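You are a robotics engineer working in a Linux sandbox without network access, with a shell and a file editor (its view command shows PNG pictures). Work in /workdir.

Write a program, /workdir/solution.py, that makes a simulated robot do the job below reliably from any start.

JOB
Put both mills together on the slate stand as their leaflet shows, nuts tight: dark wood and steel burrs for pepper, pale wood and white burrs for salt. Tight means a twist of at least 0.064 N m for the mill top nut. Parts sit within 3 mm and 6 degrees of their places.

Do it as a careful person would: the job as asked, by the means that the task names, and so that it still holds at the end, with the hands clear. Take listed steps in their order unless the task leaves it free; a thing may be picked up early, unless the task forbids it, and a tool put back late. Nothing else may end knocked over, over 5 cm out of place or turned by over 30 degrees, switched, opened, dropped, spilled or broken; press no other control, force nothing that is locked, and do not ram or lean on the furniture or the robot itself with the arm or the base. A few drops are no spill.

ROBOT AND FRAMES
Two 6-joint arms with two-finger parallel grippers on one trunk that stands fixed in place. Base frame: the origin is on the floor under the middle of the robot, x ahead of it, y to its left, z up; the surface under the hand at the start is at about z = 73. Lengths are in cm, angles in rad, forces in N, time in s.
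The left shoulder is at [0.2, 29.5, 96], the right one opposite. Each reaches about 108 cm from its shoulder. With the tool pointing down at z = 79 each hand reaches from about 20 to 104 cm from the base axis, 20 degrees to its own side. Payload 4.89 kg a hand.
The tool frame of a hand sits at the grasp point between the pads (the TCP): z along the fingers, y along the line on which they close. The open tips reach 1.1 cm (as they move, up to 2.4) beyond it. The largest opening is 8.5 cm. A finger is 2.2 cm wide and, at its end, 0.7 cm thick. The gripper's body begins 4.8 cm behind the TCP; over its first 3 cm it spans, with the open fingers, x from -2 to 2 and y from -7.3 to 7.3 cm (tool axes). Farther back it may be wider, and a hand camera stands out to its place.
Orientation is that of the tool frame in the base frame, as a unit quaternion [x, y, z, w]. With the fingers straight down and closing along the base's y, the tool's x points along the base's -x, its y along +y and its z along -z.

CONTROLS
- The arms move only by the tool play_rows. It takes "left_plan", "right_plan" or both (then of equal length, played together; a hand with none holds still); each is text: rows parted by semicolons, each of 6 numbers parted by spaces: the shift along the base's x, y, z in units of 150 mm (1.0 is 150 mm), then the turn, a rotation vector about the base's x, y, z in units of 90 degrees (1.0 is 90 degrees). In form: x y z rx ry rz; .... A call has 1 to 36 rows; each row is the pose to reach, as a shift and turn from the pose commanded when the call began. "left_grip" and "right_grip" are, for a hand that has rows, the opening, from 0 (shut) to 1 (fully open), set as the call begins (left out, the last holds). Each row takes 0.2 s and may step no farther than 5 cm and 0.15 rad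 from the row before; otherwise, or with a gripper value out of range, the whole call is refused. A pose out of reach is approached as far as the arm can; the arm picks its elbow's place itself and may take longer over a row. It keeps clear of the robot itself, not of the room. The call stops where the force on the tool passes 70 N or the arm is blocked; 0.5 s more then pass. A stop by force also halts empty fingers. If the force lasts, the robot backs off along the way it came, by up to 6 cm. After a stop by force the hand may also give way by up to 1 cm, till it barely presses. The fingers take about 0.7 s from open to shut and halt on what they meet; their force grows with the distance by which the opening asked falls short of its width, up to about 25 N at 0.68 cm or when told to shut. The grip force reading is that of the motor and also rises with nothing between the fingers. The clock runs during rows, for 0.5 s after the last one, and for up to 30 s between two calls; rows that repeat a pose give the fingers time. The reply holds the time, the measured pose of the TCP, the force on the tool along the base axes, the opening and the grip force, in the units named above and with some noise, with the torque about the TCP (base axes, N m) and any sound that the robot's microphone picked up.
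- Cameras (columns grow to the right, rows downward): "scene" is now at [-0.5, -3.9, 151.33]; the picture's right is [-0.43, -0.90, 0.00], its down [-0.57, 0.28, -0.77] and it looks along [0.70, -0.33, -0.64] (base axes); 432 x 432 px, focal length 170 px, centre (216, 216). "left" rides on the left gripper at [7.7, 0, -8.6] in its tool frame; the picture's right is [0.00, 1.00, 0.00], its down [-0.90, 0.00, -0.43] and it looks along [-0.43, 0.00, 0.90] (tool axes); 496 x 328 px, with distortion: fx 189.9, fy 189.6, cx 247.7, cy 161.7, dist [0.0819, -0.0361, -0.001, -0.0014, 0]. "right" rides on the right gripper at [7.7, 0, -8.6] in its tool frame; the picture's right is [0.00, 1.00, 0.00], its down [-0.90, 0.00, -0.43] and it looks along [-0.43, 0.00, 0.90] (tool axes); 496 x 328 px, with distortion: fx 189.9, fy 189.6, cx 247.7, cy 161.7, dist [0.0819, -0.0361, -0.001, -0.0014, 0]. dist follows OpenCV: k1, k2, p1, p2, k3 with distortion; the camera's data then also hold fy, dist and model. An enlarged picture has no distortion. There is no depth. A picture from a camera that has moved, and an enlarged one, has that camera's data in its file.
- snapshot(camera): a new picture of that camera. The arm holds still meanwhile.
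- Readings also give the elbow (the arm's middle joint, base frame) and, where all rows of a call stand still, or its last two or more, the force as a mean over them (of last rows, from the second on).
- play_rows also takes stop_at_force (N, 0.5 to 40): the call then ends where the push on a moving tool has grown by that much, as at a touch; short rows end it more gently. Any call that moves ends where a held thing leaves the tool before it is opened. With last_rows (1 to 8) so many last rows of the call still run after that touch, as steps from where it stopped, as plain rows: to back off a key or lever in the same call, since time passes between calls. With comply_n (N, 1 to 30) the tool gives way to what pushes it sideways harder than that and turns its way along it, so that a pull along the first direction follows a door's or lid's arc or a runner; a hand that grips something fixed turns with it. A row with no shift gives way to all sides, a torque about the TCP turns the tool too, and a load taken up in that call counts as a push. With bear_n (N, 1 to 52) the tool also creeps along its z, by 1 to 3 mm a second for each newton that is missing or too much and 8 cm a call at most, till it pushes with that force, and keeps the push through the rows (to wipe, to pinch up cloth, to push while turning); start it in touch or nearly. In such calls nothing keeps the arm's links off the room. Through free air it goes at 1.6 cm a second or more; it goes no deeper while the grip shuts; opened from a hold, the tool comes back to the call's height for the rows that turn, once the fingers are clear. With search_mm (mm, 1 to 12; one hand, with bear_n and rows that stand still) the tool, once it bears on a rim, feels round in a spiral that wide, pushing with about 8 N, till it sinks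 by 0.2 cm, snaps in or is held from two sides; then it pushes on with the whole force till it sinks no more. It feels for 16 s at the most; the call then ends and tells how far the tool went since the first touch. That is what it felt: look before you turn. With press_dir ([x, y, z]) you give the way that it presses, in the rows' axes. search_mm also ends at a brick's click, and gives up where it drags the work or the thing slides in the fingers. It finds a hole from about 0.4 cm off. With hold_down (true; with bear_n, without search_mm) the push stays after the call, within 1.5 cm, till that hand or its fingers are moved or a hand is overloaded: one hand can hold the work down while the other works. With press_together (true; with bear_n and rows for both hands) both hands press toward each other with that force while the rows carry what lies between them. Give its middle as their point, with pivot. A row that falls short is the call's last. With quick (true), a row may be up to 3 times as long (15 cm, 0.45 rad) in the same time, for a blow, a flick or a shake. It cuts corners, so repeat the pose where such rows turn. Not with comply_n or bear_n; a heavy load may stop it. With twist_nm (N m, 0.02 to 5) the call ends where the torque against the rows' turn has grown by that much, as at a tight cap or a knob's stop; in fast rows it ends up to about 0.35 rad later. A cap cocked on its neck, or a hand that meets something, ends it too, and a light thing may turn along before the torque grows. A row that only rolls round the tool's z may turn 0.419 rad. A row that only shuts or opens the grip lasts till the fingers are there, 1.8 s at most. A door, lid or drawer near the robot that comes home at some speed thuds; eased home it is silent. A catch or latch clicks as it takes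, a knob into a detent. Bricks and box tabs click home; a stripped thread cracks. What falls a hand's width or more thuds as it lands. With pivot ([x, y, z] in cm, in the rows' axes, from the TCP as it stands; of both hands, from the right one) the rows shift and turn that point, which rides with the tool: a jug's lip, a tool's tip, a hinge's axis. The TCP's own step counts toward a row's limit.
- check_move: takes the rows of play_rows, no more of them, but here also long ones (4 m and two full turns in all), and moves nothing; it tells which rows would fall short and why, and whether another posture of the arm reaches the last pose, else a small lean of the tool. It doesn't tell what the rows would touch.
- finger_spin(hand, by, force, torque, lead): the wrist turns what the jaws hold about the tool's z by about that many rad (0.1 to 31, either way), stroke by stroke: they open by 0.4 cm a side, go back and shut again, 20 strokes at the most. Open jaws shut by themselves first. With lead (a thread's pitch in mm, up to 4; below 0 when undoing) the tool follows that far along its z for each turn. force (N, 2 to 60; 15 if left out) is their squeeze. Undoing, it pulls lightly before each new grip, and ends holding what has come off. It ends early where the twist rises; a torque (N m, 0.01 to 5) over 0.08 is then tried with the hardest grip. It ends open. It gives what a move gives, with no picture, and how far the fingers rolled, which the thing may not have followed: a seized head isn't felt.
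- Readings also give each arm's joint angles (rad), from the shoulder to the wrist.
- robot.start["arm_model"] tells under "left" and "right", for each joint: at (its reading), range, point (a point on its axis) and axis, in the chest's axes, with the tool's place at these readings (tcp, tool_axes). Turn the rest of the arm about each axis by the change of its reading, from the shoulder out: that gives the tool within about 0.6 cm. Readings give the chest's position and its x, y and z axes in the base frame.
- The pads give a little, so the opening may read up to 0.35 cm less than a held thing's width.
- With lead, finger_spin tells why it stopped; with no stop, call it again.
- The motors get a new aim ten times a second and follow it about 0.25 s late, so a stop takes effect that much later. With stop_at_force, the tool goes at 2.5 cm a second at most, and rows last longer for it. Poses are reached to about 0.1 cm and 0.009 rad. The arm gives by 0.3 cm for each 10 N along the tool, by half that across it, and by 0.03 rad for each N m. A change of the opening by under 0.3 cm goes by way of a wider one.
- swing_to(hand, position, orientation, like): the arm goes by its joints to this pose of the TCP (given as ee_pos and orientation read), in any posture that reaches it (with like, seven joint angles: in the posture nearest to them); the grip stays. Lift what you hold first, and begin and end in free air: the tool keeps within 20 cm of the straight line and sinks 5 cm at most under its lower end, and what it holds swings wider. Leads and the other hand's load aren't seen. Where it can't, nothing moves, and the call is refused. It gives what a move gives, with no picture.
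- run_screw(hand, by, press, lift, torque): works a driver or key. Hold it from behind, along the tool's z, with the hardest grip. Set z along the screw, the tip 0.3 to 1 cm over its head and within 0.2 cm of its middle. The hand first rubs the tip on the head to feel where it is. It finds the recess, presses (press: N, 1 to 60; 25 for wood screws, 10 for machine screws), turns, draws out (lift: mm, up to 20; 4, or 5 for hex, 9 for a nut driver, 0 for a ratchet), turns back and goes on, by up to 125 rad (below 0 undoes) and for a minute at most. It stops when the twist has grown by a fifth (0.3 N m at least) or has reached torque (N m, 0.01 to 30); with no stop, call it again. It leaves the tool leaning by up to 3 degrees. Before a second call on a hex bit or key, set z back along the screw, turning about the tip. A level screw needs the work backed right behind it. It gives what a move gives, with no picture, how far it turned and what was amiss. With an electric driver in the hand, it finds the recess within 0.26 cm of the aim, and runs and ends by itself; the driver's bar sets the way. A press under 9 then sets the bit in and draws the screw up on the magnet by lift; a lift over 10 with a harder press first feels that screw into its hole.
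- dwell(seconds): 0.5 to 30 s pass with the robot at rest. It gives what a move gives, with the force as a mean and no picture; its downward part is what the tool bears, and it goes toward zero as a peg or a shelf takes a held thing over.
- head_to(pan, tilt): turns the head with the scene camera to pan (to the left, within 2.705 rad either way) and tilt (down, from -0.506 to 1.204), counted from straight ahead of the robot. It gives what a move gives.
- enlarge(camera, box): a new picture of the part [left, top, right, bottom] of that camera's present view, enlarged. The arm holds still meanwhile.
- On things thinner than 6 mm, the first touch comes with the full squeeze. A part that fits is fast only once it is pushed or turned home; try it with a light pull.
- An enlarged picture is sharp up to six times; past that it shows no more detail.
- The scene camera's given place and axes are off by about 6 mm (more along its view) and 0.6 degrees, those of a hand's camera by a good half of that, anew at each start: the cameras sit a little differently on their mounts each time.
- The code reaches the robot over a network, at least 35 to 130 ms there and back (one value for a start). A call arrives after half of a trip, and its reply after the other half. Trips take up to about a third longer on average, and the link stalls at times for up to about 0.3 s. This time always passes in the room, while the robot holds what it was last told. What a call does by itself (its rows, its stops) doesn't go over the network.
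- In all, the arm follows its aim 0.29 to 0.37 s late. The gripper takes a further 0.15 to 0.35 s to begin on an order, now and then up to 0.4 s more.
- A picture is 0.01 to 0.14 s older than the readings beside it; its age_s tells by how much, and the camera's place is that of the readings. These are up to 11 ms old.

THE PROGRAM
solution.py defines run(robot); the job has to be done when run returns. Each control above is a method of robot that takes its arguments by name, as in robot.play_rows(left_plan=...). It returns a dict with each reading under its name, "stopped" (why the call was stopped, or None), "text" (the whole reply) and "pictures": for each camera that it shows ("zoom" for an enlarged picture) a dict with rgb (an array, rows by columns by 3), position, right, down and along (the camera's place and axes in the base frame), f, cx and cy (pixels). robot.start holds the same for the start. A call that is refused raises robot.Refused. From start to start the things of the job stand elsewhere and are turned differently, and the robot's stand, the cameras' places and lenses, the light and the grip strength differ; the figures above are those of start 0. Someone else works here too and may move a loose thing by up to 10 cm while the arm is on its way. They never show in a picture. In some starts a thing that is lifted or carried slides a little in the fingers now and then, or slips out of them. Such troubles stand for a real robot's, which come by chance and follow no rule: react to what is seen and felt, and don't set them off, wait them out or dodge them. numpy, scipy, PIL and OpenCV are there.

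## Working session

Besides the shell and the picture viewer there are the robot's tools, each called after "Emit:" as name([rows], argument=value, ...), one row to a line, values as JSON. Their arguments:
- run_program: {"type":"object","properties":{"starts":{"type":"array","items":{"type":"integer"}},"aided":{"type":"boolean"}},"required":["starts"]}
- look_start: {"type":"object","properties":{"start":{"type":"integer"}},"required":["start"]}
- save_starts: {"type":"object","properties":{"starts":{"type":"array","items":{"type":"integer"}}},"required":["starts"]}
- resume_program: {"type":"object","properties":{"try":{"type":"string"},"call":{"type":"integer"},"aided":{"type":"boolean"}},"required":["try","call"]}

Start 0 reads:
t: 0.0
left_ee_pos: [59.42, 2.62, 99.96]
left_orientation: [0.0, 1.0, 0.0, 0.0]
left_ft_force: [0.1, -0.5, -0.1]
left_moment: [0.01, 0.0, 0.01]
left_width: 8.53
left_grip_force: 0.0
left_joint angles: [0.433, 0.419, 0.0, 1.428, 1.847, 1.571, 0.433]
left_elbow: [21.32, 34.19, 134.71]
right_ee_pos: [39.56, -39.69, 103.49]
right_orientation: [0.0, 1.0, 0.0, 0.0]
right_ft_force: [0.5, 0.6, 0.3]
right_moment: [0.01, -0.02, 0.0]
right_width: 8.51
right_grip_force: 0.2
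right_joint angles: [-0.342, -0.431, 0.0, 2.178, 1.749, 1.571, -0.342]
right_elbow: [-10.28, -35.13, 134.52]
chest position: [0.02, 0.01, 96.01]
chest axes: [[1.0, 0.0004, 0.0], [-0.0004, 1.0, 0.0], [0.0, 0.0, 1.0]]
head pan, tilt: [-0.449, 0.689]
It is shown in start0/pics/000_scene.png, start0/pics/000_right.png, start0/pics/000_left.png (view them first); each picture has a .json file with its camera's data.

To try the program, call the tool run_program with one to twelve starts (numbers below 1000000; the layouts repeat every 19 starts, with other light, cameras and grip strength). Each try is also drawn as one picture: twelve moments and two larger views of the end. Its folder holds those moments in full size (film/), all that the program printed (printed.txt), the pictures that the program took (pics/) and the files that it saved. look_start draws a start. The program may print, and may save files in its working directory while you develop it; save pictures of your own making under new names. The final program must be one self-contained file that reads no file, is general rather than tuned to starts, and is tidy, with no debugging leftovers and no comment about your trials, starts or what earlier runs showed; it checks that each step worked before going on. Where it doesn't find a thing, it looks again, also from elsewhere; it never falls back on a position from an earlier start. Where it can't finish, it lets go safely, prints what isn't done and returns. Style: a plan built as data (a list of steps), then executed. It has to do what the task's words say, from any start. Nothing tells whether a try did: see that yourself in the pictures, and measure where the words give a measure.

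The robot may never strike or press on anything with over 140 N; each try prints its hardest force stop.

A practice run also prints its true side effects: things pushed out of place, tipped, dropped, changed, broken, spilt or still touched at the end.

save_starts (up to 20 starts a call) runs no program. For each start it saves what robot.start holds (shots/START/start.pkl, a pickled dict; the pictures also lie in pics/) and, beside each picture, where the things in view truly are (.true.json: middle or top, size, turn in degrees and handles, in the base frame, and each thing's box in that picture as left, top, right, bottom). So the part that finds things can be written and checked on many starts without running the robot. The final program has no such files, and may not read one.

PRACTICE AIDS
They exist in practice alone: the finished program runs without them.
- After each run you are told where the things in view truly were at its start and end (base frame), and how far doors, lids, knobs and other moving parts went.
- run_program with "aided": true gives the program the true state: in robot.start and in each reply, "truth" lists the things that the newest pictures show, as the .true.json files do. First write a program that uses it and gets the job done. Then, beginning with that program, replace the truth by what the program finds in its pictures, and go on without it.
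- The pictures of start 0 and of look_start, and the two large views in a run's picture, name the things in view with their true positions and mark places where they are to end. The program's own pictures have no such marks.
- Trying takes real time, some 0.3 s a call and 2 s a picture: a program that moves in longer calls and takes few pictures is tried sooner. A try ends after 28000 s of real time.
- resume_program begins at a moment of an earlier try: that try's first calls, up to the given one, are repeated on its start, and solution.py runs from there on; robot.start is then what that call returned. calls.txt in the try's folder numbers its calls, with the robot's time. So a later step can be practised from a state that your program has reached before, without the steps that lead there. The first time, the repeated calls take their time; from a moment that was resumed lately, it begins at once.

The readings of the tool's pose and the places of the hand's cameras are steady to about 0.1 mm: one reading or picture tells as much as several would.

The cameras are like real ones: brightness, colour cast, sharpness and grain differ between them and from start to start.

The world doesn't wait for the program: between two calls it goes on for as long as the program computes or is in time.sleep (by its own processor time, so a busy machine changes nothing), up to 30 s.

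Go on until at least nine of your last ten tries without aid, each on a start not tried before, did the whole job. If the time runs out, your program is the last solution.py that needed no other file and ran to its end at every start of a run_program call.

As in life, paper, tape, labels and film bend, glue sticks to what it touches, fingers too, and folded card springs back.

```bash
cd /workdir; ls -laR . | head -50; cat start0/pics/*.json; nproc; free -g; python3 -c "import cv2, scipy, numpy; print(cv2.__version__, scipy.__version__, numpy.__version__)"; pip list 2>/dev/null
```

```text
.:
total 16
drwxr-xr-x  4 agent agent 4096 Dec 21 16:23 .
drwxr-xr-x 22 root  root  4096 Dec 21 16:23 ..
drwxr-xr-x  2 agent agent 4096 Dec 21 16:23 pics
drwxr-xr-x  3 agent agent 4096 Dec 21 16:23 start0

./pics:
total 8
drwxr-xr-x 2 agent agent 4096 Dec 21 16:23 .
drwxr-xr-x 4 agent agent 4096 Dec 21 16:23 ..

./start0:
total 12
drwxr-xr-x 3 agent agent 4096 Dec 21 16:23 .
drwxr-xr-x 4 agent agent 4096 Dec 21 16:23 ..
drwxr-xr-x 2 agent agent 4096 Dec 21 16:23 pics

./start0/pics:
total 660
drwxr-xr-x 2 agent agent   4096 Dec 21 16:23 .
drwxr-xr-x 3 agent agent   4096 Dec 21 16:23 ..
-rw-r--r-- 1 agent agent    270 Jan  1  1970 000_left.json
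-rw-r--r-- 1 agent agent 216770 Jan  1  1970 000_left.png
-rw-r--r-- 1 agent agent    273 Jan  1  1970 000_right.json
-rw-r--r-- 1 agent agent 209204 Jan  1  1970 000_right.png
-rw-r--r-- 1 agent agent    195 Jan  1  1970 000_scene.json
-rw-r--r-- 1 agent agent 223721 Jan  1  1970 000_scene.png
{"position": [51.8, 2.65, 108.46], "right": [-0.0005, 1.0, 0.0002], "down": [0.9036, 0.0004, 0.4283], "along": [0.4283, 0.0004, -0.9036], "f": 189.9, "cx": 247.7, "cy": 161.7, "fy": 189.6, "dist": [0.0819, -0.0361, -0.001, -0.0014, 0], "model": "radial", "age_s": 0.049}{"position": [31.91, -39.68, 112.11], "right": [-0.0006, 1.0, 0.0005], "down": [0.9037, 0.0004, 0.4281], "along": [0.4281, 0.0007, -0.9037], "f": 189.9, "cx": 247.7, "cy": 161.7, "fy": 189.6, "dist": [0.0819, -0.0361, -0.001, -0.0014, 0], "model": "radial", "age_s": 0.026}{"position": [-0.5, -3.9, 151.33], "right": [-0.4328, -0.9015, 0.0], "down": [-0.5735, 0.2753, -0.7715], "along": [0.6955, -0.3339, -0.6362], "f": 170.2, "cx": 216.0, "cy": 216.0, "age_s": 0.037}2
               total        used        free      shared  buff/cache   available
Mem:               3           0           3           0           0           3
Swap:              0           0           0
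4.12.0 1.16.1 2.3.5
```

View /workdir/start0/pics/000_scene.png

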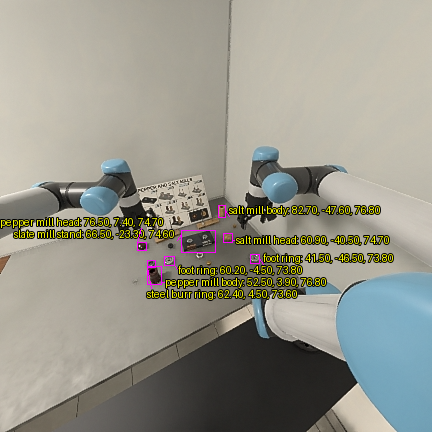

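View /workdir/start0/pics/000_right.png

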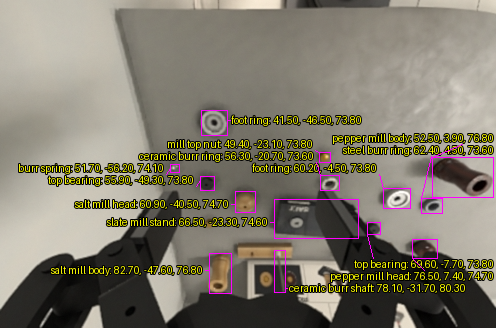

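View /workdir/start0/pics/000_left.png

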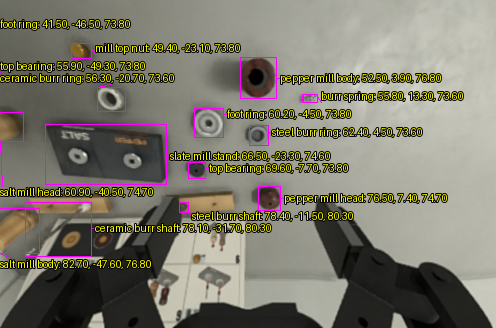

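Emit:
save_starts(starts=[0,1,2,3,4,5,6,7,8,9,10,11,12,13,14,15,16,17,18])

```text
shots/0: start.pkl, pics/000_scene.true.json, pics/000_right.true.json, pics/000_left.true.json
shots/1: start.pkl, pics/000_scene.true.json, pics/000_right.true.json, pics/000_left.true.json
shots/2: start.pkl, pics/000_scene.true.json, pics/000_right.true.json, pics/000_left.true.json
shots/3: start.pkl, pics/000_scene.true.json, pics/000_right.true.json, pics/000_left.true.json
shots/4: start.pkl, pics/000_scene.true.json, pics/000_right.true.json, pics/000_left.true.json
shots/5: start.pkl, pics/000_scene.true.json, pics/000_right.true.json, pics/000_left.true.json
shots/6: start.pkl, pics/000_scene.true.json, pics/000_right.true.json, pics/000_left.true.json
shots/7: start.pkl, pics/000_scene.true.json, pics/000_right.true.json, pics/000_left.true.json
shots/8: start.pkl, pics/000_scene.true.json, pics/000_right.true.json, pics/000_left.true.json
shots/9: start.pkl, pics/000_scene.true.json, pics/000_right.true.json, pics/000_left.true.json
shots/10: start.pkl, pics/000_scene.true.json, pics/000_right.true.json, pics/000_left.true.json
shots/11: start.pkl, pics/000_scene.true.json, pics/000_right.true.json, pics/000_left.true.json
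shots/12: start.pkl, pics/000_scene.true.json, pics/000_right.true.json, pics/000_left.true.json
shots/13: start.pkl, pics/000_scene.true.json, pics/000_right.true.json, pics/000_left.true.json
shots/14: start.pkl, pics/000_scene.true.json, pics/000_right.true.json, pics/000_left.true.json
shots/15: start.pkl, pics/000_scene.true.json, pics/000_right.true.json, pics/000_left.true.json
shots/16: start.pkl, pics/000_scene.true.json, pics/000_right.true.json, pics/000_left.true.json
shots/17: start.pkl, pics/000_scene.true.json, pics/000_right.true.json, pics/000_left.true.json
shots/18: start.pkl, pics/000_scene.true.json, pics/000_right.true.json, pics/000_left.true.json
```

Emit:
look_start(start=1)

```text
t: 0.0
left_ee_pos: [64.6, 2.96, 99.75]
left_orientation: [0.0, 1.0, 0.0, 0.0]
left_ft_force: [-0.4, -0.3, 0.4]
left_moment: [-0.02, 0.0, 0.01]
left_width: 8.53
left_grip_force: 0.0
left_joint angles: [0.396, 0.517, 0.0, 1.286, 1.803, 1.571, 0.396]
left_elbow: [24.91, 33.25, 132.81]
right_ee_pos: [49.22, -41.84, 101.78]
right_orientation: [0.0, 1.0, 0.0, 0.0]
right_ft_force: [1.1, -0.6, 1.0]
right_moment: [0.03, 0.01, 0.01]
right_width: 8.52
right_grip_force: 0.1
right_joint angles: [-0.312, -0.147, 0.0, 2.03, 1.883, 1.571, -0.312]
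right_elbow: [0.09, -39.19, 138.16]
chest position: [0.02, -0.0, 95.99]
chest axes: [[1.0, 0.0004, 0.0], [-0.0004, 1.0, 0.0], [0.0, 0.0, 1.0]]
head pan, tilt: [-0.335, 0.702]
pictures: runs/002_start1/pics/000_scene.png, runs/002_start1/pics/000_right.png, runs/002_start1/pics/000_left.png
```

```bash
cd /workdir; python3 -c "
import json
for c in ['scene','left','right']:
    d=json.load(open(f'shots/0/pics/000_{c}.true.json'))
    print(c, type(d))
    if isinstance(d,dict):
        for k,v in d.items(): print(k,v)
    else:
        for v in d: print(v)
import pickle
s=pickle.load(open('shots/0/start.pkl','rb'))
for k,v in s.items():
    if k!='pictures': print(k,':',v)
print({k:(v if k!='rgb' else v.shape) for k,v in s['pictures']['left'].items()})
"; ls shots/0 shots/0/pics
```

```text
scene <class 'dict'>
time_s 0.0
things [{'name': 'slate mill stand', 'centre': [66.5, -23.3, 74.6], 'size': [18.4, 9.6, 3.2], 'yaw': -96.0, 'tilt': 0, 'foot_top_z': [73.0, 76.2], 'box': [181, 230, 215, 252]}, {'name': 'foot ring', 'centre': [60.2, -4.5, 73.8], 'size': [5.0, 5.0, 1.6], 'yaw': -52.0, 'tilt': 0, 'foot_top_z': [73.0, 74.6], 'box': [164, 256, 174, 265]}, {'name': 'steel burr shaft', 'centre': [78.4, -11.5, 80.3], 'size': [2.0, 2.0, 13.3], 'yaw': -85.0, 'tilt': 0, 'foot_top_z': [73.6, 86.9]}, {'name': 'steel burr ring', 'centre': [62.4, 4.5, 73.6], 'size': [3.6, 3.6, 1.2], 'yaw': -76.0, 'tilt': 0, 'foot_top_z': [73.0, 74.2], 'box': [147, 260, 155, 267]}, {'name': 'burr spring', 'centre': [55.8, 13.3, 73.6], 'size': [1.2, 1.1, 2.2], 'yaw': 3.0, 'tilt': 90, 'foot_top_z': [72.8, 74.3]}, {'name': 'pepper mill body', 'centre': [52.5, 3.9, 76.8], 'size': [5.0, 5.0, 7.6], 'yaw': 72.0, 'tilt': 0, 'foot_top_z': [73.0, 80.6], 'box': [147, 266, 161, 284]}, {'name': 'top bearing', 'centre':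 [69.6, -7.7, 73.8], 'size': [3.2, 3.2, 1.7], 'yaw': 70.0, 'tilt': 0, 'foot_top_z': [73.0, 74.7]}, {'name': 'pepper mill head', 'centre': [76.5, 7.4, 74.7], 'size': [4.9, 4.9, 3.4], 'yaw': -17.0, 'tilt': 0, 'foot_top_z': [73.0, 76.4], 'box': [137, 242, 146, 250]}, {'name': 'foot ring', 'centre': [41.5, -46.5, 73.8], 'size': [5.0, 5.0, 1.6], 'yaw': 132.0, 'tilt': 0, 'foot_top_z': [73.0, 74.6], 'box': [250, 254, 259, 263]}, {'name': 'ceramic burr shaft', 'centre': [78.1, -31.7, 80.3], 'size': [2.0, 2.0, 13.3], 'yaw': -90.0, 'tilt': 0, 'foot_top_z': [73.6, 86.9]}, {'name': 'ceramic burr ring', 'centre': [56.3, -20.7, 73.6], 'size': [3.6, 3.6, 1.2], 'yaw': -128.0, 'tilt': 0, 'foot_top_z': [73.0, 74.2]}, {'name': 'burr spring', 'centre': [51.7, -56.2, 74.1], 'size': [1.2, 1.1, 2.2], 'yaw': -77.0, 'tilt': 0, 'foot_top_z': [73.0, 75.2]}, {'name': 'salt mill body', 'centre': [82.7, -47.6, 76.8], 'size': [5.0, 5.0, 7.6], 'yaw': 177.0, 'tilt': 0, 'foot_top_z': [73.0, 80.6], 'box': [218, 205, 225, 217]}, {'name': 'top bearing', 'centre': [55.9, -49.3, 73.8], 'size': [3.2, 3.2, 1.7], 'yaw': 117.0, 'tilt': 0, 'foot_top_z': [73.0, 74.7]}, {'name': 'salt mill head', 'centre': [60.9, -40.5, 74.7], 'size': [4.9, 4.9, 3.4], 'yaw': -41.0, 'tilt': 0, 'foot_top_z': [73.0, 76.4], 'box': [223, 233, 232, 242]}, {'name': 'mill top nut', 'centre': [49.4, -23.1, 73.8], 'size': [2.0, 1.9, 1.6], 'yaw': 92.0, 'tilt': 0, 'foot_top_z': [73.0, 74.6]}]
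left <class 'dict'>
time_s 0.0
things [{'name': 'slate mill stand', 'centre': [66.5, -23.3, 74.6], 'size': [18.4, 9.6, 3.2], 'yaw': -96.0, 'tilt': 0, 'foot_top_z': [73.0, 76.2], 'box': [45, 124, 166, 184]}, {'name': 'foot ring', 'centre': [60.2, -4.5, 73.8], 'size': [5.0, 5.0, 1.6], 'yaw': -52.0, 'tilt': 0, 'foot_top_z': [73.0, 74.6], 'box': [194, 108, 223, 137]}, {'name': 'steel burr shaft', 'centre': [78.4, -11.5, 80.3], 'size': [2.0, 2.0, 13.3], 'yaw': -85.0, 'tilt': 0, 'foot_top_z': [73.6, 86.9], 'box': [179, 202, 188, 212]}, {'name': 'steel burr ring', 'centre': [62.4, 4.5, 73.6], 'size': [3.6, 3.6, 1.2], 'yaw': -76.0, 'tilt': 0, 'foot_top_z': [73.0, 74.2], 'box': [249, 125, 268, 145]}, {'name': 'burr spring', 'centre': [55.8, 13.3, 73.6], 'size': [1.2, 1.1, 2.2], 'yaw': 3.0, 'tilt': 90, 'foot_top_z': [72.8, 74.3], 'box': [302, 94, 317, 102]}, {'name': 'pepper mill body', 'centre': [52.5, 3.9, 76.8], 'size': [5.0, 5.0, 7.6], 'yaw': 72.0, 'tilt': 0, 'foot_top_z': [73.0, 80.6], 'box': [240, 57, 276, 98]}, {'name': 'top bearing', 'centre': [69.6, -7.7, 73.8], 'size': [3.2, 3.2, 1.7], 'yaw': 70.0, 'tilt': 0, 'foot_top_z': [73.0, 74.7], 'box': [188, 162, 205, 178]}, {'name': 'pepper mill head', 'centre': [76.5, 7.4, 74.7], 'size': [4.9, 4.9, 3.4], 'yaw': -17.0, 'tilt': 0, 'foot_top_z': [73.0, 76.4], 'box': [258, 186, 280, 210]}, {'name': 'foot ring', 'centre': [41.5, -46.5, 73.8], 'size': [5.0, 5.0, 1.6], 'yaw': 132.0, 'tilt': 0, 'foot_top_z': [73.0, 74.6], 'box': [-29, 12, -9, 39]}, {'name': 'ceramic burr shaft', 'centre': [78.1, -31.7, 80.3], 'size': [2.0, 2.0, 13.3], 'yaw': -90.0, 'tilt': 0, 'foot_top_z': [73.6, 86.9], 'box': [25, 202, 91, 256]}, {'name': 'ceramic burr ring', 'centre': [56.3, -20.7, 73.6], 'size': [3.6, 3.6, 1.2], 'yaw': -128.0, 'tilt': 0, 'foot_top_z':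 [73.0, 74.2], 'box': [97, 87, 125, 111]}, {'name': 'burr spring', 'centre': [51.7, -56.2, 74.1], 'size': [1.2, 1.1, 2.2], 'yaw': -77.0, 'tilt': 0, 'foot_top_z': [73.0, 75.2]}, {'name': 'salt mill body', 'centre': [82.7, -47.6, 76.8], 'size': [5.0, 5.0, 7.6], 'yaw': 177.0, 'tilt': 0, 'foot_top_z': [73.0, 80.6], 'box': [-21, 208, 39, 253]}, {'name': 'top bearing', 'centre': [55.9, -49.3, 73.8], 'size': [3.2, 3.2, 1.7], 'yaw': 117.0, 'tilt': 0, 'foot_top_z': [73.0, 74.7], 'box': [-51, 88, -34, 110]}, {'name': 'salt mill head', 'centre': [60.9, -40.5, 74.7], 'size': [4.9, 4.9, 3.4], 'yaw': -41.0, 'tilt': 0, 'foot_top_z': [73.0, 76.4], 'box': [-18, 112, 23, 141]}, {'name': 'mill top nut', 'centre': [49.4, -23.1, 73.8], 'size': [2.0, 1.9, 1.6], 'yaw': 92.0, 'tilt': 0, 'foot_top_z': [73.0, 74.6], 'box': [71, 43, 91, 58]}]
right <class 'dict'>
time_s 0.0
things [{'name': 'slate mill stand', 'centre': [66.5, -23.3, 74.6], 'size': [18.4, 9.6, 3.2], 'yaw': -96.0, 'tilt': 0, 'foot_top_z': [73.0, 76.2], 'box': [274, 199, 358, 238]}, {'name': 'foot ring', 'centre': [60.2, -4.5, 73.8], 'size': [5.0, 5.0, 1.6], 'yaw': -52.0, 'tilt': 0, 'foot_top_z': [73.0, 74.6], 'box': [383, 188, 410, 208]}, {'name': 'steel burr shaft', 'centre': [78.4, -11.5, 80.3], 'size': [2.0, 2.0, 13.3], 'yaw': -85.0, 'tilt': 0, 'foot_top_z': [73.6, 86.9]}, {'name': 'steel burr ring', 'centre': [62.4, 4.5, 73.6], 'size': [3.6, 3.6, 1.2], 'yaw': -76.0, 'tilt': 0, 'foot_top_z': [73.0, 74.2], 'box': [421, 198, 442, 213]}, {'name': 'burr spring', 'centre': [55.8, 13.3, 73.6], 'size': [1.2, 1.1, 2.2], 'yaw': 3.0, 'tilt': 90, 'foot_top_z': [72.8, 74.3]}, {'name': 'pepper mill body', 'centre': [52.5, 3.9, 76.8], 'size': [5.0, 5.0, 7.6], 'yaw': 72.0, 'tilt': 0, 'foot_top_z': [73.0, 80.6], 'box': [432, 157, 493, 197]}, {'name':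 'top bearing', 'centre': [69.6, -7.7, 73.8], 'size': [3.2, 3.2, 1.7], 'yaw': 70.0, 'tilt': 0, 'foot_top_z': [73.0, 74.7], 'box': [367, 222, 380, 234]}, {'name': 'pepper mill head', 'centre': [76.5, 7.4, 74.7], 'size': [4.9, 4.9, 3.4], 'yaw': -17.0, 'tilt': 0, 'foot_top_z': [73.0, 76.4], 'box': [412, 239, 437, 258]}, {'name': 'foot ring', 'centre': [41.5, -46.5, 73.8], 'size': [5.0, 5.0, 1.6], 'yaw': 132.0, 'tilt': 0, 'foot_top_z': [73.0, 74.6], 'box': [201, 110, 227, 135]}, {'name': 'ceramic burr shaft', 'centre': [78.1, -31.7, 80.3], 'size': [2.0, 2.0, 13.3], 'yaw': -90.0, 'tilt': 0, 'foot_top_z': [73.6, 86.9], 'box': [274, 250, 285, 292]}, {'name': 'ceramic burr ring', 'centre': [56.3, -20.7, 73.6], 'size': [3.6, 3.6, 1.2], 'yaw': -128.0, 'tilt': 0, 'foot_top_z': [73.0, 74.2], 'box': [320, 175, 339, 190]}, {'name': 'burr spring', 'centre': [51.7, -56.2, 74.1], 'size': [1.2, 1.1, 2.2], 'yaw': -77.0, 'tilt': 0, 'foot_top_z': [73.0, 75.2], 'box': [170, 164, 179, 172]}, {'name': 'salt mill body', 'centre': [82.7, -47.6, 76.8], 'size': [5.0, 5.0, 7.6], 'yaw': 177.0, 'tilt': 0, 'foot_top_z': [73.0, 80.6], 'box': [209, 253, 231, 293]}, {'name': 'top bearing', 'centre': [55.9, -49.3, 73.8], 'size': [3.2, 3.2, 1.7], 'yaw': 117.0, 'tilt': 0, 'foot_top_z': [73.0, 74.7], 'box': [200, 176, 214, 190]}, {'name': 'salt mill head', 'centre': [60.9, -40.5, 74.7], 'size': [4.9, 4.9, 3.4], 'yaw': -41.0, 'tilt': 0, 'foot_top_z': [73.0, 76.4], 'box': [235, 191, 255, 212]}, {'name': 'mill top nut', 'centre': [49.4, -23.1, 73.8], 'size': [2.0, 1.9, 1.6], 'yaw': 92.0, 'tilt': 0, 'foot_top_z': [73.0, 74.6], 'box': [319, 152, 330, 162]}]
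stopped : None
text : t: 0.0
left_ee_pos: [59.42, 2.62, 99.96]
left_orientation: [0.0, 1.0, 0.0, 0.0]
left_ft_force: [0.1, -0.5, -0.1]
left_moment: [0.01, 0.0, 0.01]
left_width: 8.53
left_grip_force: 0.0
left_joint angles: [0.433, 0.419, 0.0, 1.428, 1.847, 1.571, 0.433]
left_elbow: [21.32, 34.19, 134.71]
right_ee_pos: [39.56, -39.69, 103.49]
right_orientation: [0.0, 1.0, 0.0, 0.0]
right_ft_force: [0.5, 0.6, 0.3]
right_moment: [0.01, -0.02, 0.0]
right_width: 8.51
right_grip_force: 0.2
right_joint angles: [-0.342, -0.431, 0.0, 2.178, 1.749, 1.571, -0.342]
right_elbow: [-10.28, -35.13, 134.52]
chest position: [0.02, 0.01, 96.01]
chest axes: [[1.0, 0.0004, 0.0], [-0.0004, 1.0, 0.0], [0.0, 0.0, 1.0]]
head pan, tilt: [-0.449, 0.689]
t : 0.0
left_ee_pos : [59.42, 2.62, 99.96]
left_orientation : [0.0, 1.0, 0.0, 0.0]
left_ft_force : [0.1, -0.5, -0.1]
left_moment : [0.01, 0.0, 0.01]
left_width : 8.53
left_grip_force : 0.0
left_joint angles : [0.433, 0.419, 0.0, 1.428, 1.847, 1.571, 0.433]
left_elbow : [21.32, 34.19, 134.71]
right_ee_pos : [39.56, -39.69, 103.49]
right_orientation : [0.0, 1.0, 0.0, 0.0]
right_ft_force : [0.5, 0.6, 0.3]
right_moment : [0.01, -0.02, 0.0]
right_width : 8.51
right_grip_force : 0.2
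right_joint angles : [-0.342, -0.431, 0.0, 2.178, 1.749, 1.571, -0.342]
right_elbow : [-10.28, -35.13, 134.52]
chest position : [0.02, 0.01, 96.01]
chest axes : [[1.0, 0.0004, 0.0], [-0.0004, 1.0, 0.0], [0.0, 0.0, 1.0]]
head pan, tilt : [-0.449, 0.689]
arm_model : {'left': {'at': [0.43214, 0.4194, 0.0, 1.42698, 1.84673, 1.57062, 0.43249], 'range': [[-2.96706, 2.96706], [-1.65806, 1.95477], [0.0, 0.0], [0.03491, 2.86234], [-1.15192, 4.76475], [-2.96706, 2.96706], [-3.05433, 3.05433]], 'point': [[6.0, 42.0, 0.0], [0.22, 29.47, 0.0], [0.22, 29.47, 0.0], [21.42, 34.12, 38.82], [55.68, 18.32, 28.15], [50.36, 6.79, 28.15], [59.44, 2.6, 18.15]], 'axis': [[0.0, 0.0, -1.0], [0.4188, 0.9081, 0.0], [0.0, 0.0, 0.0], [0.4188, 0.9081, 0.0], [-0.4188, -0.9081, 0.0], [0.9081, -0.4188, 0.0003], [-0.0002, 0.0003, 1.0]], 'slides': [False, False, False, False, False, False, False], 'tcp': [59.44, 2.59, 3.95], 'tool_axes': [[-1.0, -0.0004, -0.0002], [-0.0004, 1.0, -0.0003], [0.0002, -0.0003, -1.0]]}, 'right': {'at': [-0.34174, -0.43022, 0.0, 2.17887, 1.74865, 1.5708, -0.34208], 'range': [[-2.96706, 2.96706], [-1.65806, 1.95477], [0.0, 0.0], [0.03491, 2.86234], [-1.15192, 4.76475], [-2.96706, 2.96706], [-3.05433, 3.05433]], 'point': [[6.0, -42.0, 0.0], [10.62, -29.0, 0.0], [10.62, -29.0, 0.0], [-10.47, -35.4, 38.63], [25.88, -48.33, 31.69], [30.14, -36.36, 31.69], [39.56, -39.71, 21.69]], 'axis': [[0.0, 0.0, 1.0], [0.3351, 0.9422, 0.0], [0.0, 0.0, 0.0], [0.3351, 0.9422, 0.0], [-0.3351, -0.9422, 0.0], [-0.9422, 0.3351, -0.0001], [0.0001, 0.0, -1.0]], 'slides': [False, False, False, False, False, False, False], 'tcp': [39.56, -39.71, 7.49], 'tool_axes': [[-1.0, -0.0004, -0.0001], [-0.0004, 1.0, 0.0], [0.0001, 0.0, -1.0]]}}
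{'position': array([ 51.8 ,   2.65, 108.46]), 'right': array([-5.e-04,  1.e+00,  2.e-04]), 'down': array([9.036e-01, 4.000e-04, 4.283e-01]), 'along': array([ 4.283e-01,  4.000e-04, -9.036e-01]), 'f': 189.9, 'cx': 247.7, 'cy': 161.7, 'fy': 189.6, 'dist': array([ 0.0819, -0.0361, -0.001 , -0.0014,  0.    ]), 'model': 'radial', 'age_s': 0.049, 'rgb': (328, 496, 3)}
shots/0:
pics
start.pkl

shots/0/pics:
000_left.json
000_left.png
000_left.true.json
000_right.json
000_right.png
000_right.true.json
000_scene.json
000_scene.png
000_scene.true.json
```

View /workdir/runs/002_start1/pics/000_left.png

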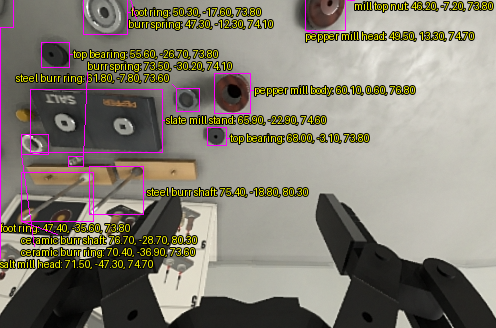

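```bash
cd /workdir; cat > layouts.py <<'E'
import json,pickle,sys
def things(s):
    out=[]
    for c in ['scene','left','right']:
        for t in json.load(open(f'shots/{s}/pics/000_{c}.true.json'))['things']:
            if not any(t['name']==o['name'] and t['centre']==o['centre'] for o in out): out.append(t)
    return out
if __name__=='__main__':
    import numpy as np, cv2
    im=np.full((5*400,4*480,3),255,np.uint8)
    for s in range(19):
        T=things(s); st=pickle.load(open(f'shots/{s}/start.pkl','rb'))
        print(s,len(T),st['left_ee_pos'],st['right_ee_pos'],st['head pan, tilt'])
        print('   ','; '.join(f"{t['name']} {t['centre'][0]:.0f},{t['centre'][1]:.0f}"+(f" T{t['tilt']}" if t['tilt'] else '')+(f" y{t['yaw']:.0f}" if 'stand' in t['name'] or 'shaft' in t['name'] else '') for t in sorted(T,key=lambda t:t['name'])))
E
python3 layouts.py
cat > solution.py <<'E'
import numpy as np
def run(robot):
    r=robot.enlarge(camera='scene',box=[130,165,220,255])
    print(r['text'])
    print({k:(v if k!='rgb' else v.shape) for k,v in r['pictures']['zoom'].items()})
    r=robot.enlarge(camera='scene',box=[135,170,210,245])
    r=robot.enlarge(camera='scene',box=[165,215,235,275])
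    r=robot.enlarge(camera='left',box=[40,110,170,200])
    print({k:(v if k!='rgb' else v.shape) for k,v in r['pictures']['zoom'].items()})
    r=robot.enlarge(camera='left',box=[185,90,280,160])
    print({k:(v if k!='rgb' else v.shape) for k,v in r['pictures']['zoom'].items()})
    r=robot.snapshot(camera='left')
    print(r['text'])
    r=robot.play_rows(left_plan='0 0 0.2 0 0 0')
    print(r['text'], r.keys(), r['pictures'].keys())
E
```

```text
0 16 [59.42, 2.62, 99.96] [39.56, -39.69, 103.49] [-0.449, 0.689]
    burr spring 56,13 T90; burr spring 52,-56; ceramic burr ring 56,-21; ceramic burr shaft 78,-32 y-90; foot ring 60,-4; foot ring 42,-46; mill top nut 49,-23; pepper mill body 52,4; pepper mill head 76,7; salt mill body 83,-48; salt mill head 61,-40; slate mill stand 66,-23 y-96; steel burr ring 62,4; steel burr shaft 78,-12 y-85; top bearing 70,-8; top bearing 56,-49
1 16 [64.6, 2.96, 99.75] [49.22, -41.84, 101.78] [-0.335, 0.702]
    burr spring 47,-12; burr spring 74,-30; ceramic burr ring 70,-37; ceramic burr shaft 77,-29 y-90; foot ring 50,-18; foot ring 47,-36; mill top nut 46,-7; pepper mill body 60,1; pepper mill head 50,13; salt mill body 42,-47; salt mill head 72,-47; slate mill stand 66,-23 y-93; steel burr ring 62,-8; steel burr shaft 75,-19 y-90; top bearing 68,-3; top bearing 56,-27
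2 16 [65.66, 1.63, 98.29] [42.85, -41.94, 105.94] [-0.326, 0.887]
    burr spring 78,4; burr spring 80,-54; ceramic burr ring 71,-50; ceramic burr shaft 82,-34 y-90; foot ring 60,-22; foot ring 47,-23; mill top nut 49,-16; pepper mill body 51,1; pepper mill head 46,-10; salt mill body 49,-49; salt mill head 87,-59; slate mill stand 71,-26 y-96; steel burr ring 67,-6; steel burr shaft 82,-22 y-90; top bearing 79,-5; top bearing 58,-45
3 16 [55.96, -3.08, 103.48] [57.24, -49.86, 98.26] [-0.305, 0.7]
    burr spring 64,-5; burr spring 77,-29; ceramic burr ring 45,-58; ceramic burr shaft 79,-38 y-94; foot ring 46,-42; foot ring 57,-40; mill top nut 70,-11; mill top nut 57,-68; pepper mill body 80,-5; pepper mill head 51,-30; salt mill body 67,-59; salt mill head 76,-59; slate mill stand 68,-32 y-86; steel burr ring 52,-9; top bearing 61,-17; top bearing 62,-51
4 16 [56.02, -0.93, 98.09] [38.92, -40.35, 99.63] [-0.428, 0.766]
    burr spring 57,-3; burr spring 82,-14; ceramic burr ring 48,-36; ceramic burr shaft 86,-28 y-88; foot ring 63,-10; foot ring 70,-42; mill top nut 55,-25; pepper mill body 65,-2; pepper mill head 61,-23; salt mill body 52,-55; salt mill head 98,-48; slate mill stand 73,-24 y-92; steel burr ring 62,-35; steel burr shaft 87,-17 y-90; top bearing 72,-10; top bearing 75,-59
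5 16 [56.02, 1.74, 107.33] [40.36, -38.91, 101.18] [-0.286, 0.944]
    burr spring 66,-31; ceramic burr ring 63,-40; ceramic burr shaft 71,-28 y-88; foot ring 49,5; foot ring 62,-50; mill top nut 40,-24; mill top nut 56,-39; pepper mill body 73,5; pepper mill head 38,2; salt mill body 37,-47; salt mill head 32,-26; slate mill stand 57,-21 y-91; steel burr ring 59,-0; steel burr shaft 71,-18 y-82; top bearing 42,-19; top bearing 55,-46
6 16 [55.94, 3.45, 106.54] [42.73, -36.28, 100.56] [-0.23, 0.782]
    burr spring 65,-37; burr spring 74,-59; ceramic burr ring 51,-16; ceramic burr shaft 78,-29 y-90; foot ring 54,-34; foot ring 61,-5; mill top nut 46,-18; pepper mill body 78,16; pepper mill head 44,-6; salt mill body 72,-45; salt mill head 54,-44; slate mill stand 66,-23 y-100; steel burr ring 75,4; steel burr shaft 78,-16 y-89; top bearing 71,-3; top bearing 38,-51
7 16 [56.06, 0.2, 105.98] [37.94, -41.28, 108.19] [-0.525, 0.878]
    burr spring 49,-24; burr spring 56,-46; ceramic burr ring 41,-60; ceramic burr shaft 73,-38 y-89; foot ring 43,-20; foot ring 49,-53; mill top nut 70,-10; pepper mill body 56,-11; pepper mill head 48,-2; salt mill body 66,-57; salt mill head 49,-44; slate mill stand 56,-26 y-90; steel burr ring 64,-41; steel burr shaft 65,-27 y-94; top bearing 47,-30; top bearing 36,-30
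8 16 [55.52, 7.57, 105.8] [51.99, -49.39, 101.81] [-0.337, 0.857]
    burr spring 73,-36; burr spring 62,-45; ceramic burr ring 68,-13; ceramic burr shaft 77,-34 y-90; foot ring 58,13; foot ring 57,-10; mill top nut 52,1; pepper mill body 40,-27; pepper mill head 67,11; salt mill body 48,-49; salt mill head 49,-41; slate mill stand 64,-28 y-90; steel burr ring 84,5; steel burr shaft 76,-23 y-86; top bearing 66,-7; top bearing 49,-32
9 16 [55.91, -3.98, 103.0] [40.01, -48.37, 100.59] [-0.367, 0.684]
    burr spring 63,-8; burr spring 69,-52; ceramic burr ring 67,-35; ceramic burr shaft 76,-45 y-89; foot ring 58,-14; foot ring 54,-50; mill top nut 67,-2; pepper mill body 76,-17; pepper mill head 38,-28; salt mill body 55,-67; salt mill head 83,-66; slate mill stand 53,-31 y3; steel burr ring 68,-45; steel burr shaft 75,-33 y-88; top bearing 70,-11; top bearing 69,-60
10 16 [64.55, 4.26, 99.9] [54.96, -52.57, 104.15] [-0.429, 0.85]
    burr spring 47,-28; burr spring 72,-50; ceramic burr ring 60,-14; ceramic burr shaft 71,-35 y-94; foot ring 45,-22; foot ring 44,-44; mill top nut 58,-7; pepper mill body 70,-6; pepper mill head 49,-3; salt mill body 69,-57; salt mill head 36,-28; slate mill stand 61,-29 y-83; steel burr ring 36,-20; steel burr shaft 71,-24 y-92; top bearing 72,10; top bearing 67,-51
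11 16 [61.17, 3.1, 100.46] [43.88, -47.11, 103.81] [-0.264, 0.958]
    burr spring 63,-43; burr spring 48,-56; ceramic burr ring 65,-19; ceramic burr shaft 72,-34 y-90; foot ring 61,-11; foot ring 48,-41; mill top nut 78,-1; pepper mill body 62,6; pepper mill head 45,-10; salt mill body 68,-59; salt mill head 38,-45; slate mill stand 47,-25 y4; steel burr ring 67,-4; steel burr shaft 72,-22 y-90; top bearing 43,-2; top bearing 58,-38
12 16 [64.6, 3.38, 99.39] [35.46, -43.4, 104.62] [-0.213, 0.944]
    burr spring 53,-25; burr spring 64,-4; ceramic burr ring 52,-52; ceramic burr shaft 71,-29 y-89; foot ring 70,-2; foot ring 60,-47; mill top nut 47,-34; pepper mill body 61,15; pepper mill head 39,-25; salt mill body 71,-47; salt mill head 66,-54; slate mill stand 62,-28 y-88; steel burr ring 52,-3; steel burr shaft 72,-17 y-93; top bearing 30,-14; top bearing 44,-45
13 16 [64.68, 0.58, 97.45] [42.99, -52.83, 106.45] [-0.346, 0.878]
    burr spring 70,-2; burr spring 73,-35; ceramic burr ring 46,-49; ceramic burr shaft 72,-38 y-88; foot ring 51,-25; foot ring 52,-56; mill top nut 71,-7; pepper mill body 52,4; pepper mill head 43,-41; salt mill body 60,-50; salt mill head 82,-62; slate mill stand 63,-32 y-92; steel burr ring 35,-32; steel burr shaft 73,-28 y-90; top bearing 56,-16; top bearing 54,-41
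14 16 [55.76, 5.74, 105.02] [48.02, -40.42, 107.63] [-0.26, 0.803]
    burr spring 56,-31; burr spring 61,-46; ceramic burr ring 70,-39; ceramic burr shaft 77,-29 y-90; foot ring 62,17; foot ring 51,-10; mill top nut 47,-16; mill top nut 53,-35; pepper mill body 63,2; pepper mill head 61,-34; salt mill body 53,-54; salt mill head 79,-47; slate mill stand 66,-19 y-82; steel burr ring 61,-6; top bearing 46,-4; top bearing 39,-31
15 16 [47.11, -5.57, 101.23] [31.75, -46.23, 106.46] [-0.311, 0.89]
    burr spring 60,0; burr spring 60,-64; ceramic burr ring 54,-52; ceramic burr shaft 73,-32 y-86; foot ring 42,9; foot ring 45,-23; mill top nut 49,-41; pepper mill body 81,-3; pepper mill head 62,-8; salt mill body 43,-49; salt mill head 52,-35; slate mill stand 62,-31 y-95; steel burr ring 39,-15; steel burr shaft 74,-21 y-88; top bearing 61,-0; top bearing 68,-49
16 16 [56.02, -1.65, 107.19] [45.97, -55.07, 103.47] [-0.457, 0.876]
    burr spring 60,-51; burr spring 67,-58; ceramic burr ring 50,-37; ceramic burr shaft 72,-41 y-94; foot ring 55,-13; foot ring 48,-23; mill top nut 34,-21; pepper mill body 77,-8; pepper mill head 34,-11; salt mill body 45,-47; salt mill head 36,-58; slate mill stand 62,-36 y-94; steel burr ring 68,-5; steel burr shaft 71,-26 y-90; top bearing 60,8; top bearing 63,-56
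17 16 [60.83, 17.78, 101.85] [43.47, -35.37, 100.05] [-0.4, 0.805]
    burr spring 79,-20; ceramic burr ring 50,-50; ceramic burr shaft 77,-33 y-87; foot ring 67,-34; foot ring 51,-17; mill top nut 51,16; mill top nut 55,-38; pepper mill body 63,5; pepper mill head 49,-7; salt mill body 61,-43; salt mill head 49,-34; slate mill stand 65,-20 y-96; steel burr ring 45,6; steel burr shaft 76,-15 y-89; top bearing 56,2; top bearing 51,-25
18 16 [46.6, -8.75, 98.58] [48.13, -60.3, 101.88] [-0.532, 0.874]
    burr spring 64,-6; burr spring 57,-23; ceramic burr ring 58,-18; ceramic burr shaft 72,-44 y-90; foot ring 48,-38; foot ring 41,-66; mill top nut 38,-13; pepper mill body 67,-13; pepper mill head 48,-17; salt mill body 44,-52; salt mill head 64,-52; slate mill stand 63,-36 y-93; steel burr ring 39,-38; steel burr shaft 72,-32 y-90; top bearing 42,-29; top bearing 54,-47
```

Emit:
run_program(starts=[0], aided=true)

```text
start 0: the program ran to its end; ended at 2 s after 7 calls; force stops 0; side effects: none; picture: runs/003_start0/film.png
truly, at the start (base frame, cm): slate mill stand middle [66.5, -23.3, 74.6], turned -96.0 degrees; foot ring middle [60.2, -4.5, 73.8], turned -52.0 degrees; steel burr shaft middle [78.4, -11.5, 80.3], turned -85.0 degrees; steel burr ring middle [62.4, 4.5, 73.6], turned -76.0 degrees; burr spring middle [55.8, 13.3, 73.6], turned 3.0 degrees; pepper mill body middle [52.5, 3.9, 76.8], turned 72.0 degrees; top bearing middle [69.6, -7.7, 73.8], turned 70.0 degrees; pepper mill head middle [76.5, 7.4, 74.7], turned -17.0 degrees; foot ring middle [41.5, -46.5, 73.8], turned 132.0 degrees; ceramic burr shaft middle [78.1, -31.7, 80.3], turned -90.0 degrees; ceramic burr ring middle [56.3, -20.7, 73.6], turned -128.0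 degrees; burr spring middle [51.7, -56.2, 74.1], turned -77.0 degrees; salt mill body middle [82.7, -47.6, 76.8], turned 177.0 degrees; top bearing middle [55.9, -49.3, 73.8], turned 117.0 degrees; salt mill head middle [60.9, -40.5, 74.7], turned -41.0 degrees; mill top nut middle [49.4, -23.1, 73.8], turned 92.0 degrees
truly, at the end (base frame, cm): slate mill stand middle [66.5, -23.3, 74.6], turned -96.0 degrees; foot ring middle [60.2, -4.5, 73.8], turned -52.0 degrees; steel burr shaft middle [78.4, -11.5, 80.3], turned -85.0 degrees; steel burr ring middle [62.4, 4.5, 73.6], turned -76.0 degrees; burr spring middle [55.8, 13.3, 73.6], turned 3.0 degrees; pepper mill body middle [52.5, 3.9, 76.8], turned 72.0 degrees; top bearing middle [69.6, -7.7, 73.8], turned 70.0 degrees; pepper mill head middle [76.5, 7.4, 74.7], turned -17.0 degrees; foot ring middle [41.5, -46.5, 73.8], turned 132.0 degrees; ceramic burr shaft middle [78.1, -31.7, 80.3], turned -90.0 degrees; ceramic burr ring middle [56.3, -20.7, 73.6], turned -128.0 degrees; burr spring middle [51.7, -56.2, 74.1], turned -77.0 degrees; salt mill body middle [82.7, -47.6, 76.8], turned 177.0 degrees; top bearing middle [55.9, -49.3, 73.8], turned 117.0 degrees; salt mill head middle [60.9, -40.5, 74.7], turned -41.0 degrees; mill top nut middle [49.4, -23.1, 73.8], turned 92.0 degrees
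4.80 times; it has an f, cx and cy of its own
{'position': array([ -0.5 ,  -3.89, 151.33]), 'right': array([-0.4331, -0.9013,  0.    ]), 'down': array([-0.5734,  0.2756, -0.7715]), 'along': array([ 0.6954, -0.3342, -0.6362]), 'f': 816.9, 'cx': 412.8, 'cy': 244.8, 'age_s': 0.041, 'rgb': (432, 432, 3)}
{'position': array([ 51.8 ,   2.63, 108.46]), 'right': array([-1.e-04,  1.e+00, -0.e+00]), 'down': array([9.036e-01, 1.000e-04, 4.284e-01]), 'along': array([ 4.284e-01,  1.000e-04, -9.036e-01]), 'f': 695.2, 'cx': 749.2, 'cy': 185.9, 'age_s': 0.025, 'rgb': (324, 496, 3)}
{'position': array([ 51.8 ,   2.63, 108.46]), 'right': array([-2.e-04,  1.e+00, -0.e+00]), 'down': array([9.036e-01, 1.000e-04, 4.284e-01]), 'along': array([ 4.284e-01,  1.000e-04, -9.036e-01]), 'f': 889.5, 'cx': 317.6, 'cy': 332.1, 'age_s': 0.038, 'rgb': (324, 496, 3)}
taken
t: 1.5
left_ee_pos: [59.26, 2.69, 102.9]
left_orientation: [0.0, 1.0, 0.0, 0.0]
left_ft_force: [-0.4, 0.5, 0.3]
left_moment: [0.03, 0.0, -0.03]
left_width: 8.53
left_grip_force: 0.1
left_joint angles: [0.431, 0.398, 0.0, 1.382, 1.78, 1.571, 0.433]
left_elbow: [20.63, 34.53, 134.95]
right_ee_pos: [39.56, -39.69, 103.48]
right_orientation: [0.0, 1.0, 0.0, 0.0]
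right_ft_force: [-1.1, 0.2, -0.2]
right_moment: [0.01, -0.02, 0.02]
right_width: 8.51
right_grip_force: 0.1
right_joint angles: [-0.34, -0.429, 0.0, 2.178, 1.749, 1.571, -0.342]
right_elbow: [-10.39, -35.57, 134.64]
left joints allow a turn about the tool's z of: [3.491, -2.618]
chest position: [0.02, 0.01, 96.01]
chest axes: [[1.0, 0.0, 0.0], [0.0, 1.0, 0.0], [0.0, 0.0, 1.0]]
head pan, tilt: [-0.449, 0.689] dict_keys(['stopped', 'text', 't', 'left_ee_pos', 'left_orientation', 'left_ft_force', 'left_moment', 'left_width', 'left_grip_force', 'left_joint angles', 'left_elbow', 'right_ee_pos', 'right_orientation', 'right_ft_force', 'right_moment', 'right_width', 'right_grip_force', 'right_joint angles', 'right_elbow', "left joints allow a turn about the tool's z of", 'chest position', 'chest axes', 'head pan, tilt', 'truth', 'pictures']) dict_keys([])
```

```bash
cd /workdir; ls -R runs/003_start0; cat runs/003_start0/calls.txt; python3 -c "
import cv2,glob
f=sorted(glob.glob('runs/003_start0/pics/*zoom*.png'))
print(f)
im=cv2.imread(f[1]); cv2.imwrite('/tmp/a.png',cv2.resize(im,None,fx=3,fy=3,interpolation=cv2.INTER_CUBIC))
"
```

```text
runs/003_start0:
calls.txt
film
film.png
pics
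printed.txt
solution.py

runs/003_start0/film:
00_0s.png
01_0s.png
02_0s.png
03_0s.png
04_0s.png
05_0s.png
06_2s.png
07_2s.png
08_2s.png
09_2s.png
10_2s.png
11_2s.png

runs/003_start0/pics:
000_left.json
000_left.png
000_right.json
000_right.png
000_scene.json
000_scene.png
001_zoom.json
001_zoom.png
002_zoom.json
002_zoom.png
003_zoom.json
003_zoom.png
004_zoom.json
004_zoom.png
005_zoom.json
005_zoom.png
006_left.json
006_left.png
1 0.1 s enlarge
2 0.1 s enlarge
3 0.4 s enlarge
4 0.5 s enlarge
5 0.6 s enlarge
6 0.7 s snapshot
7 1.5 s play_rows
['runs/003_start0/pics/001_zoom.png', 'runs/003_start0/pics/002_zoom.png', 'runs/003_start0/pics/003_zoom.png', 'runs/003_start0/pics/004_zoom.png', 'runs/003_start0/pics/005_zoom.png']
```

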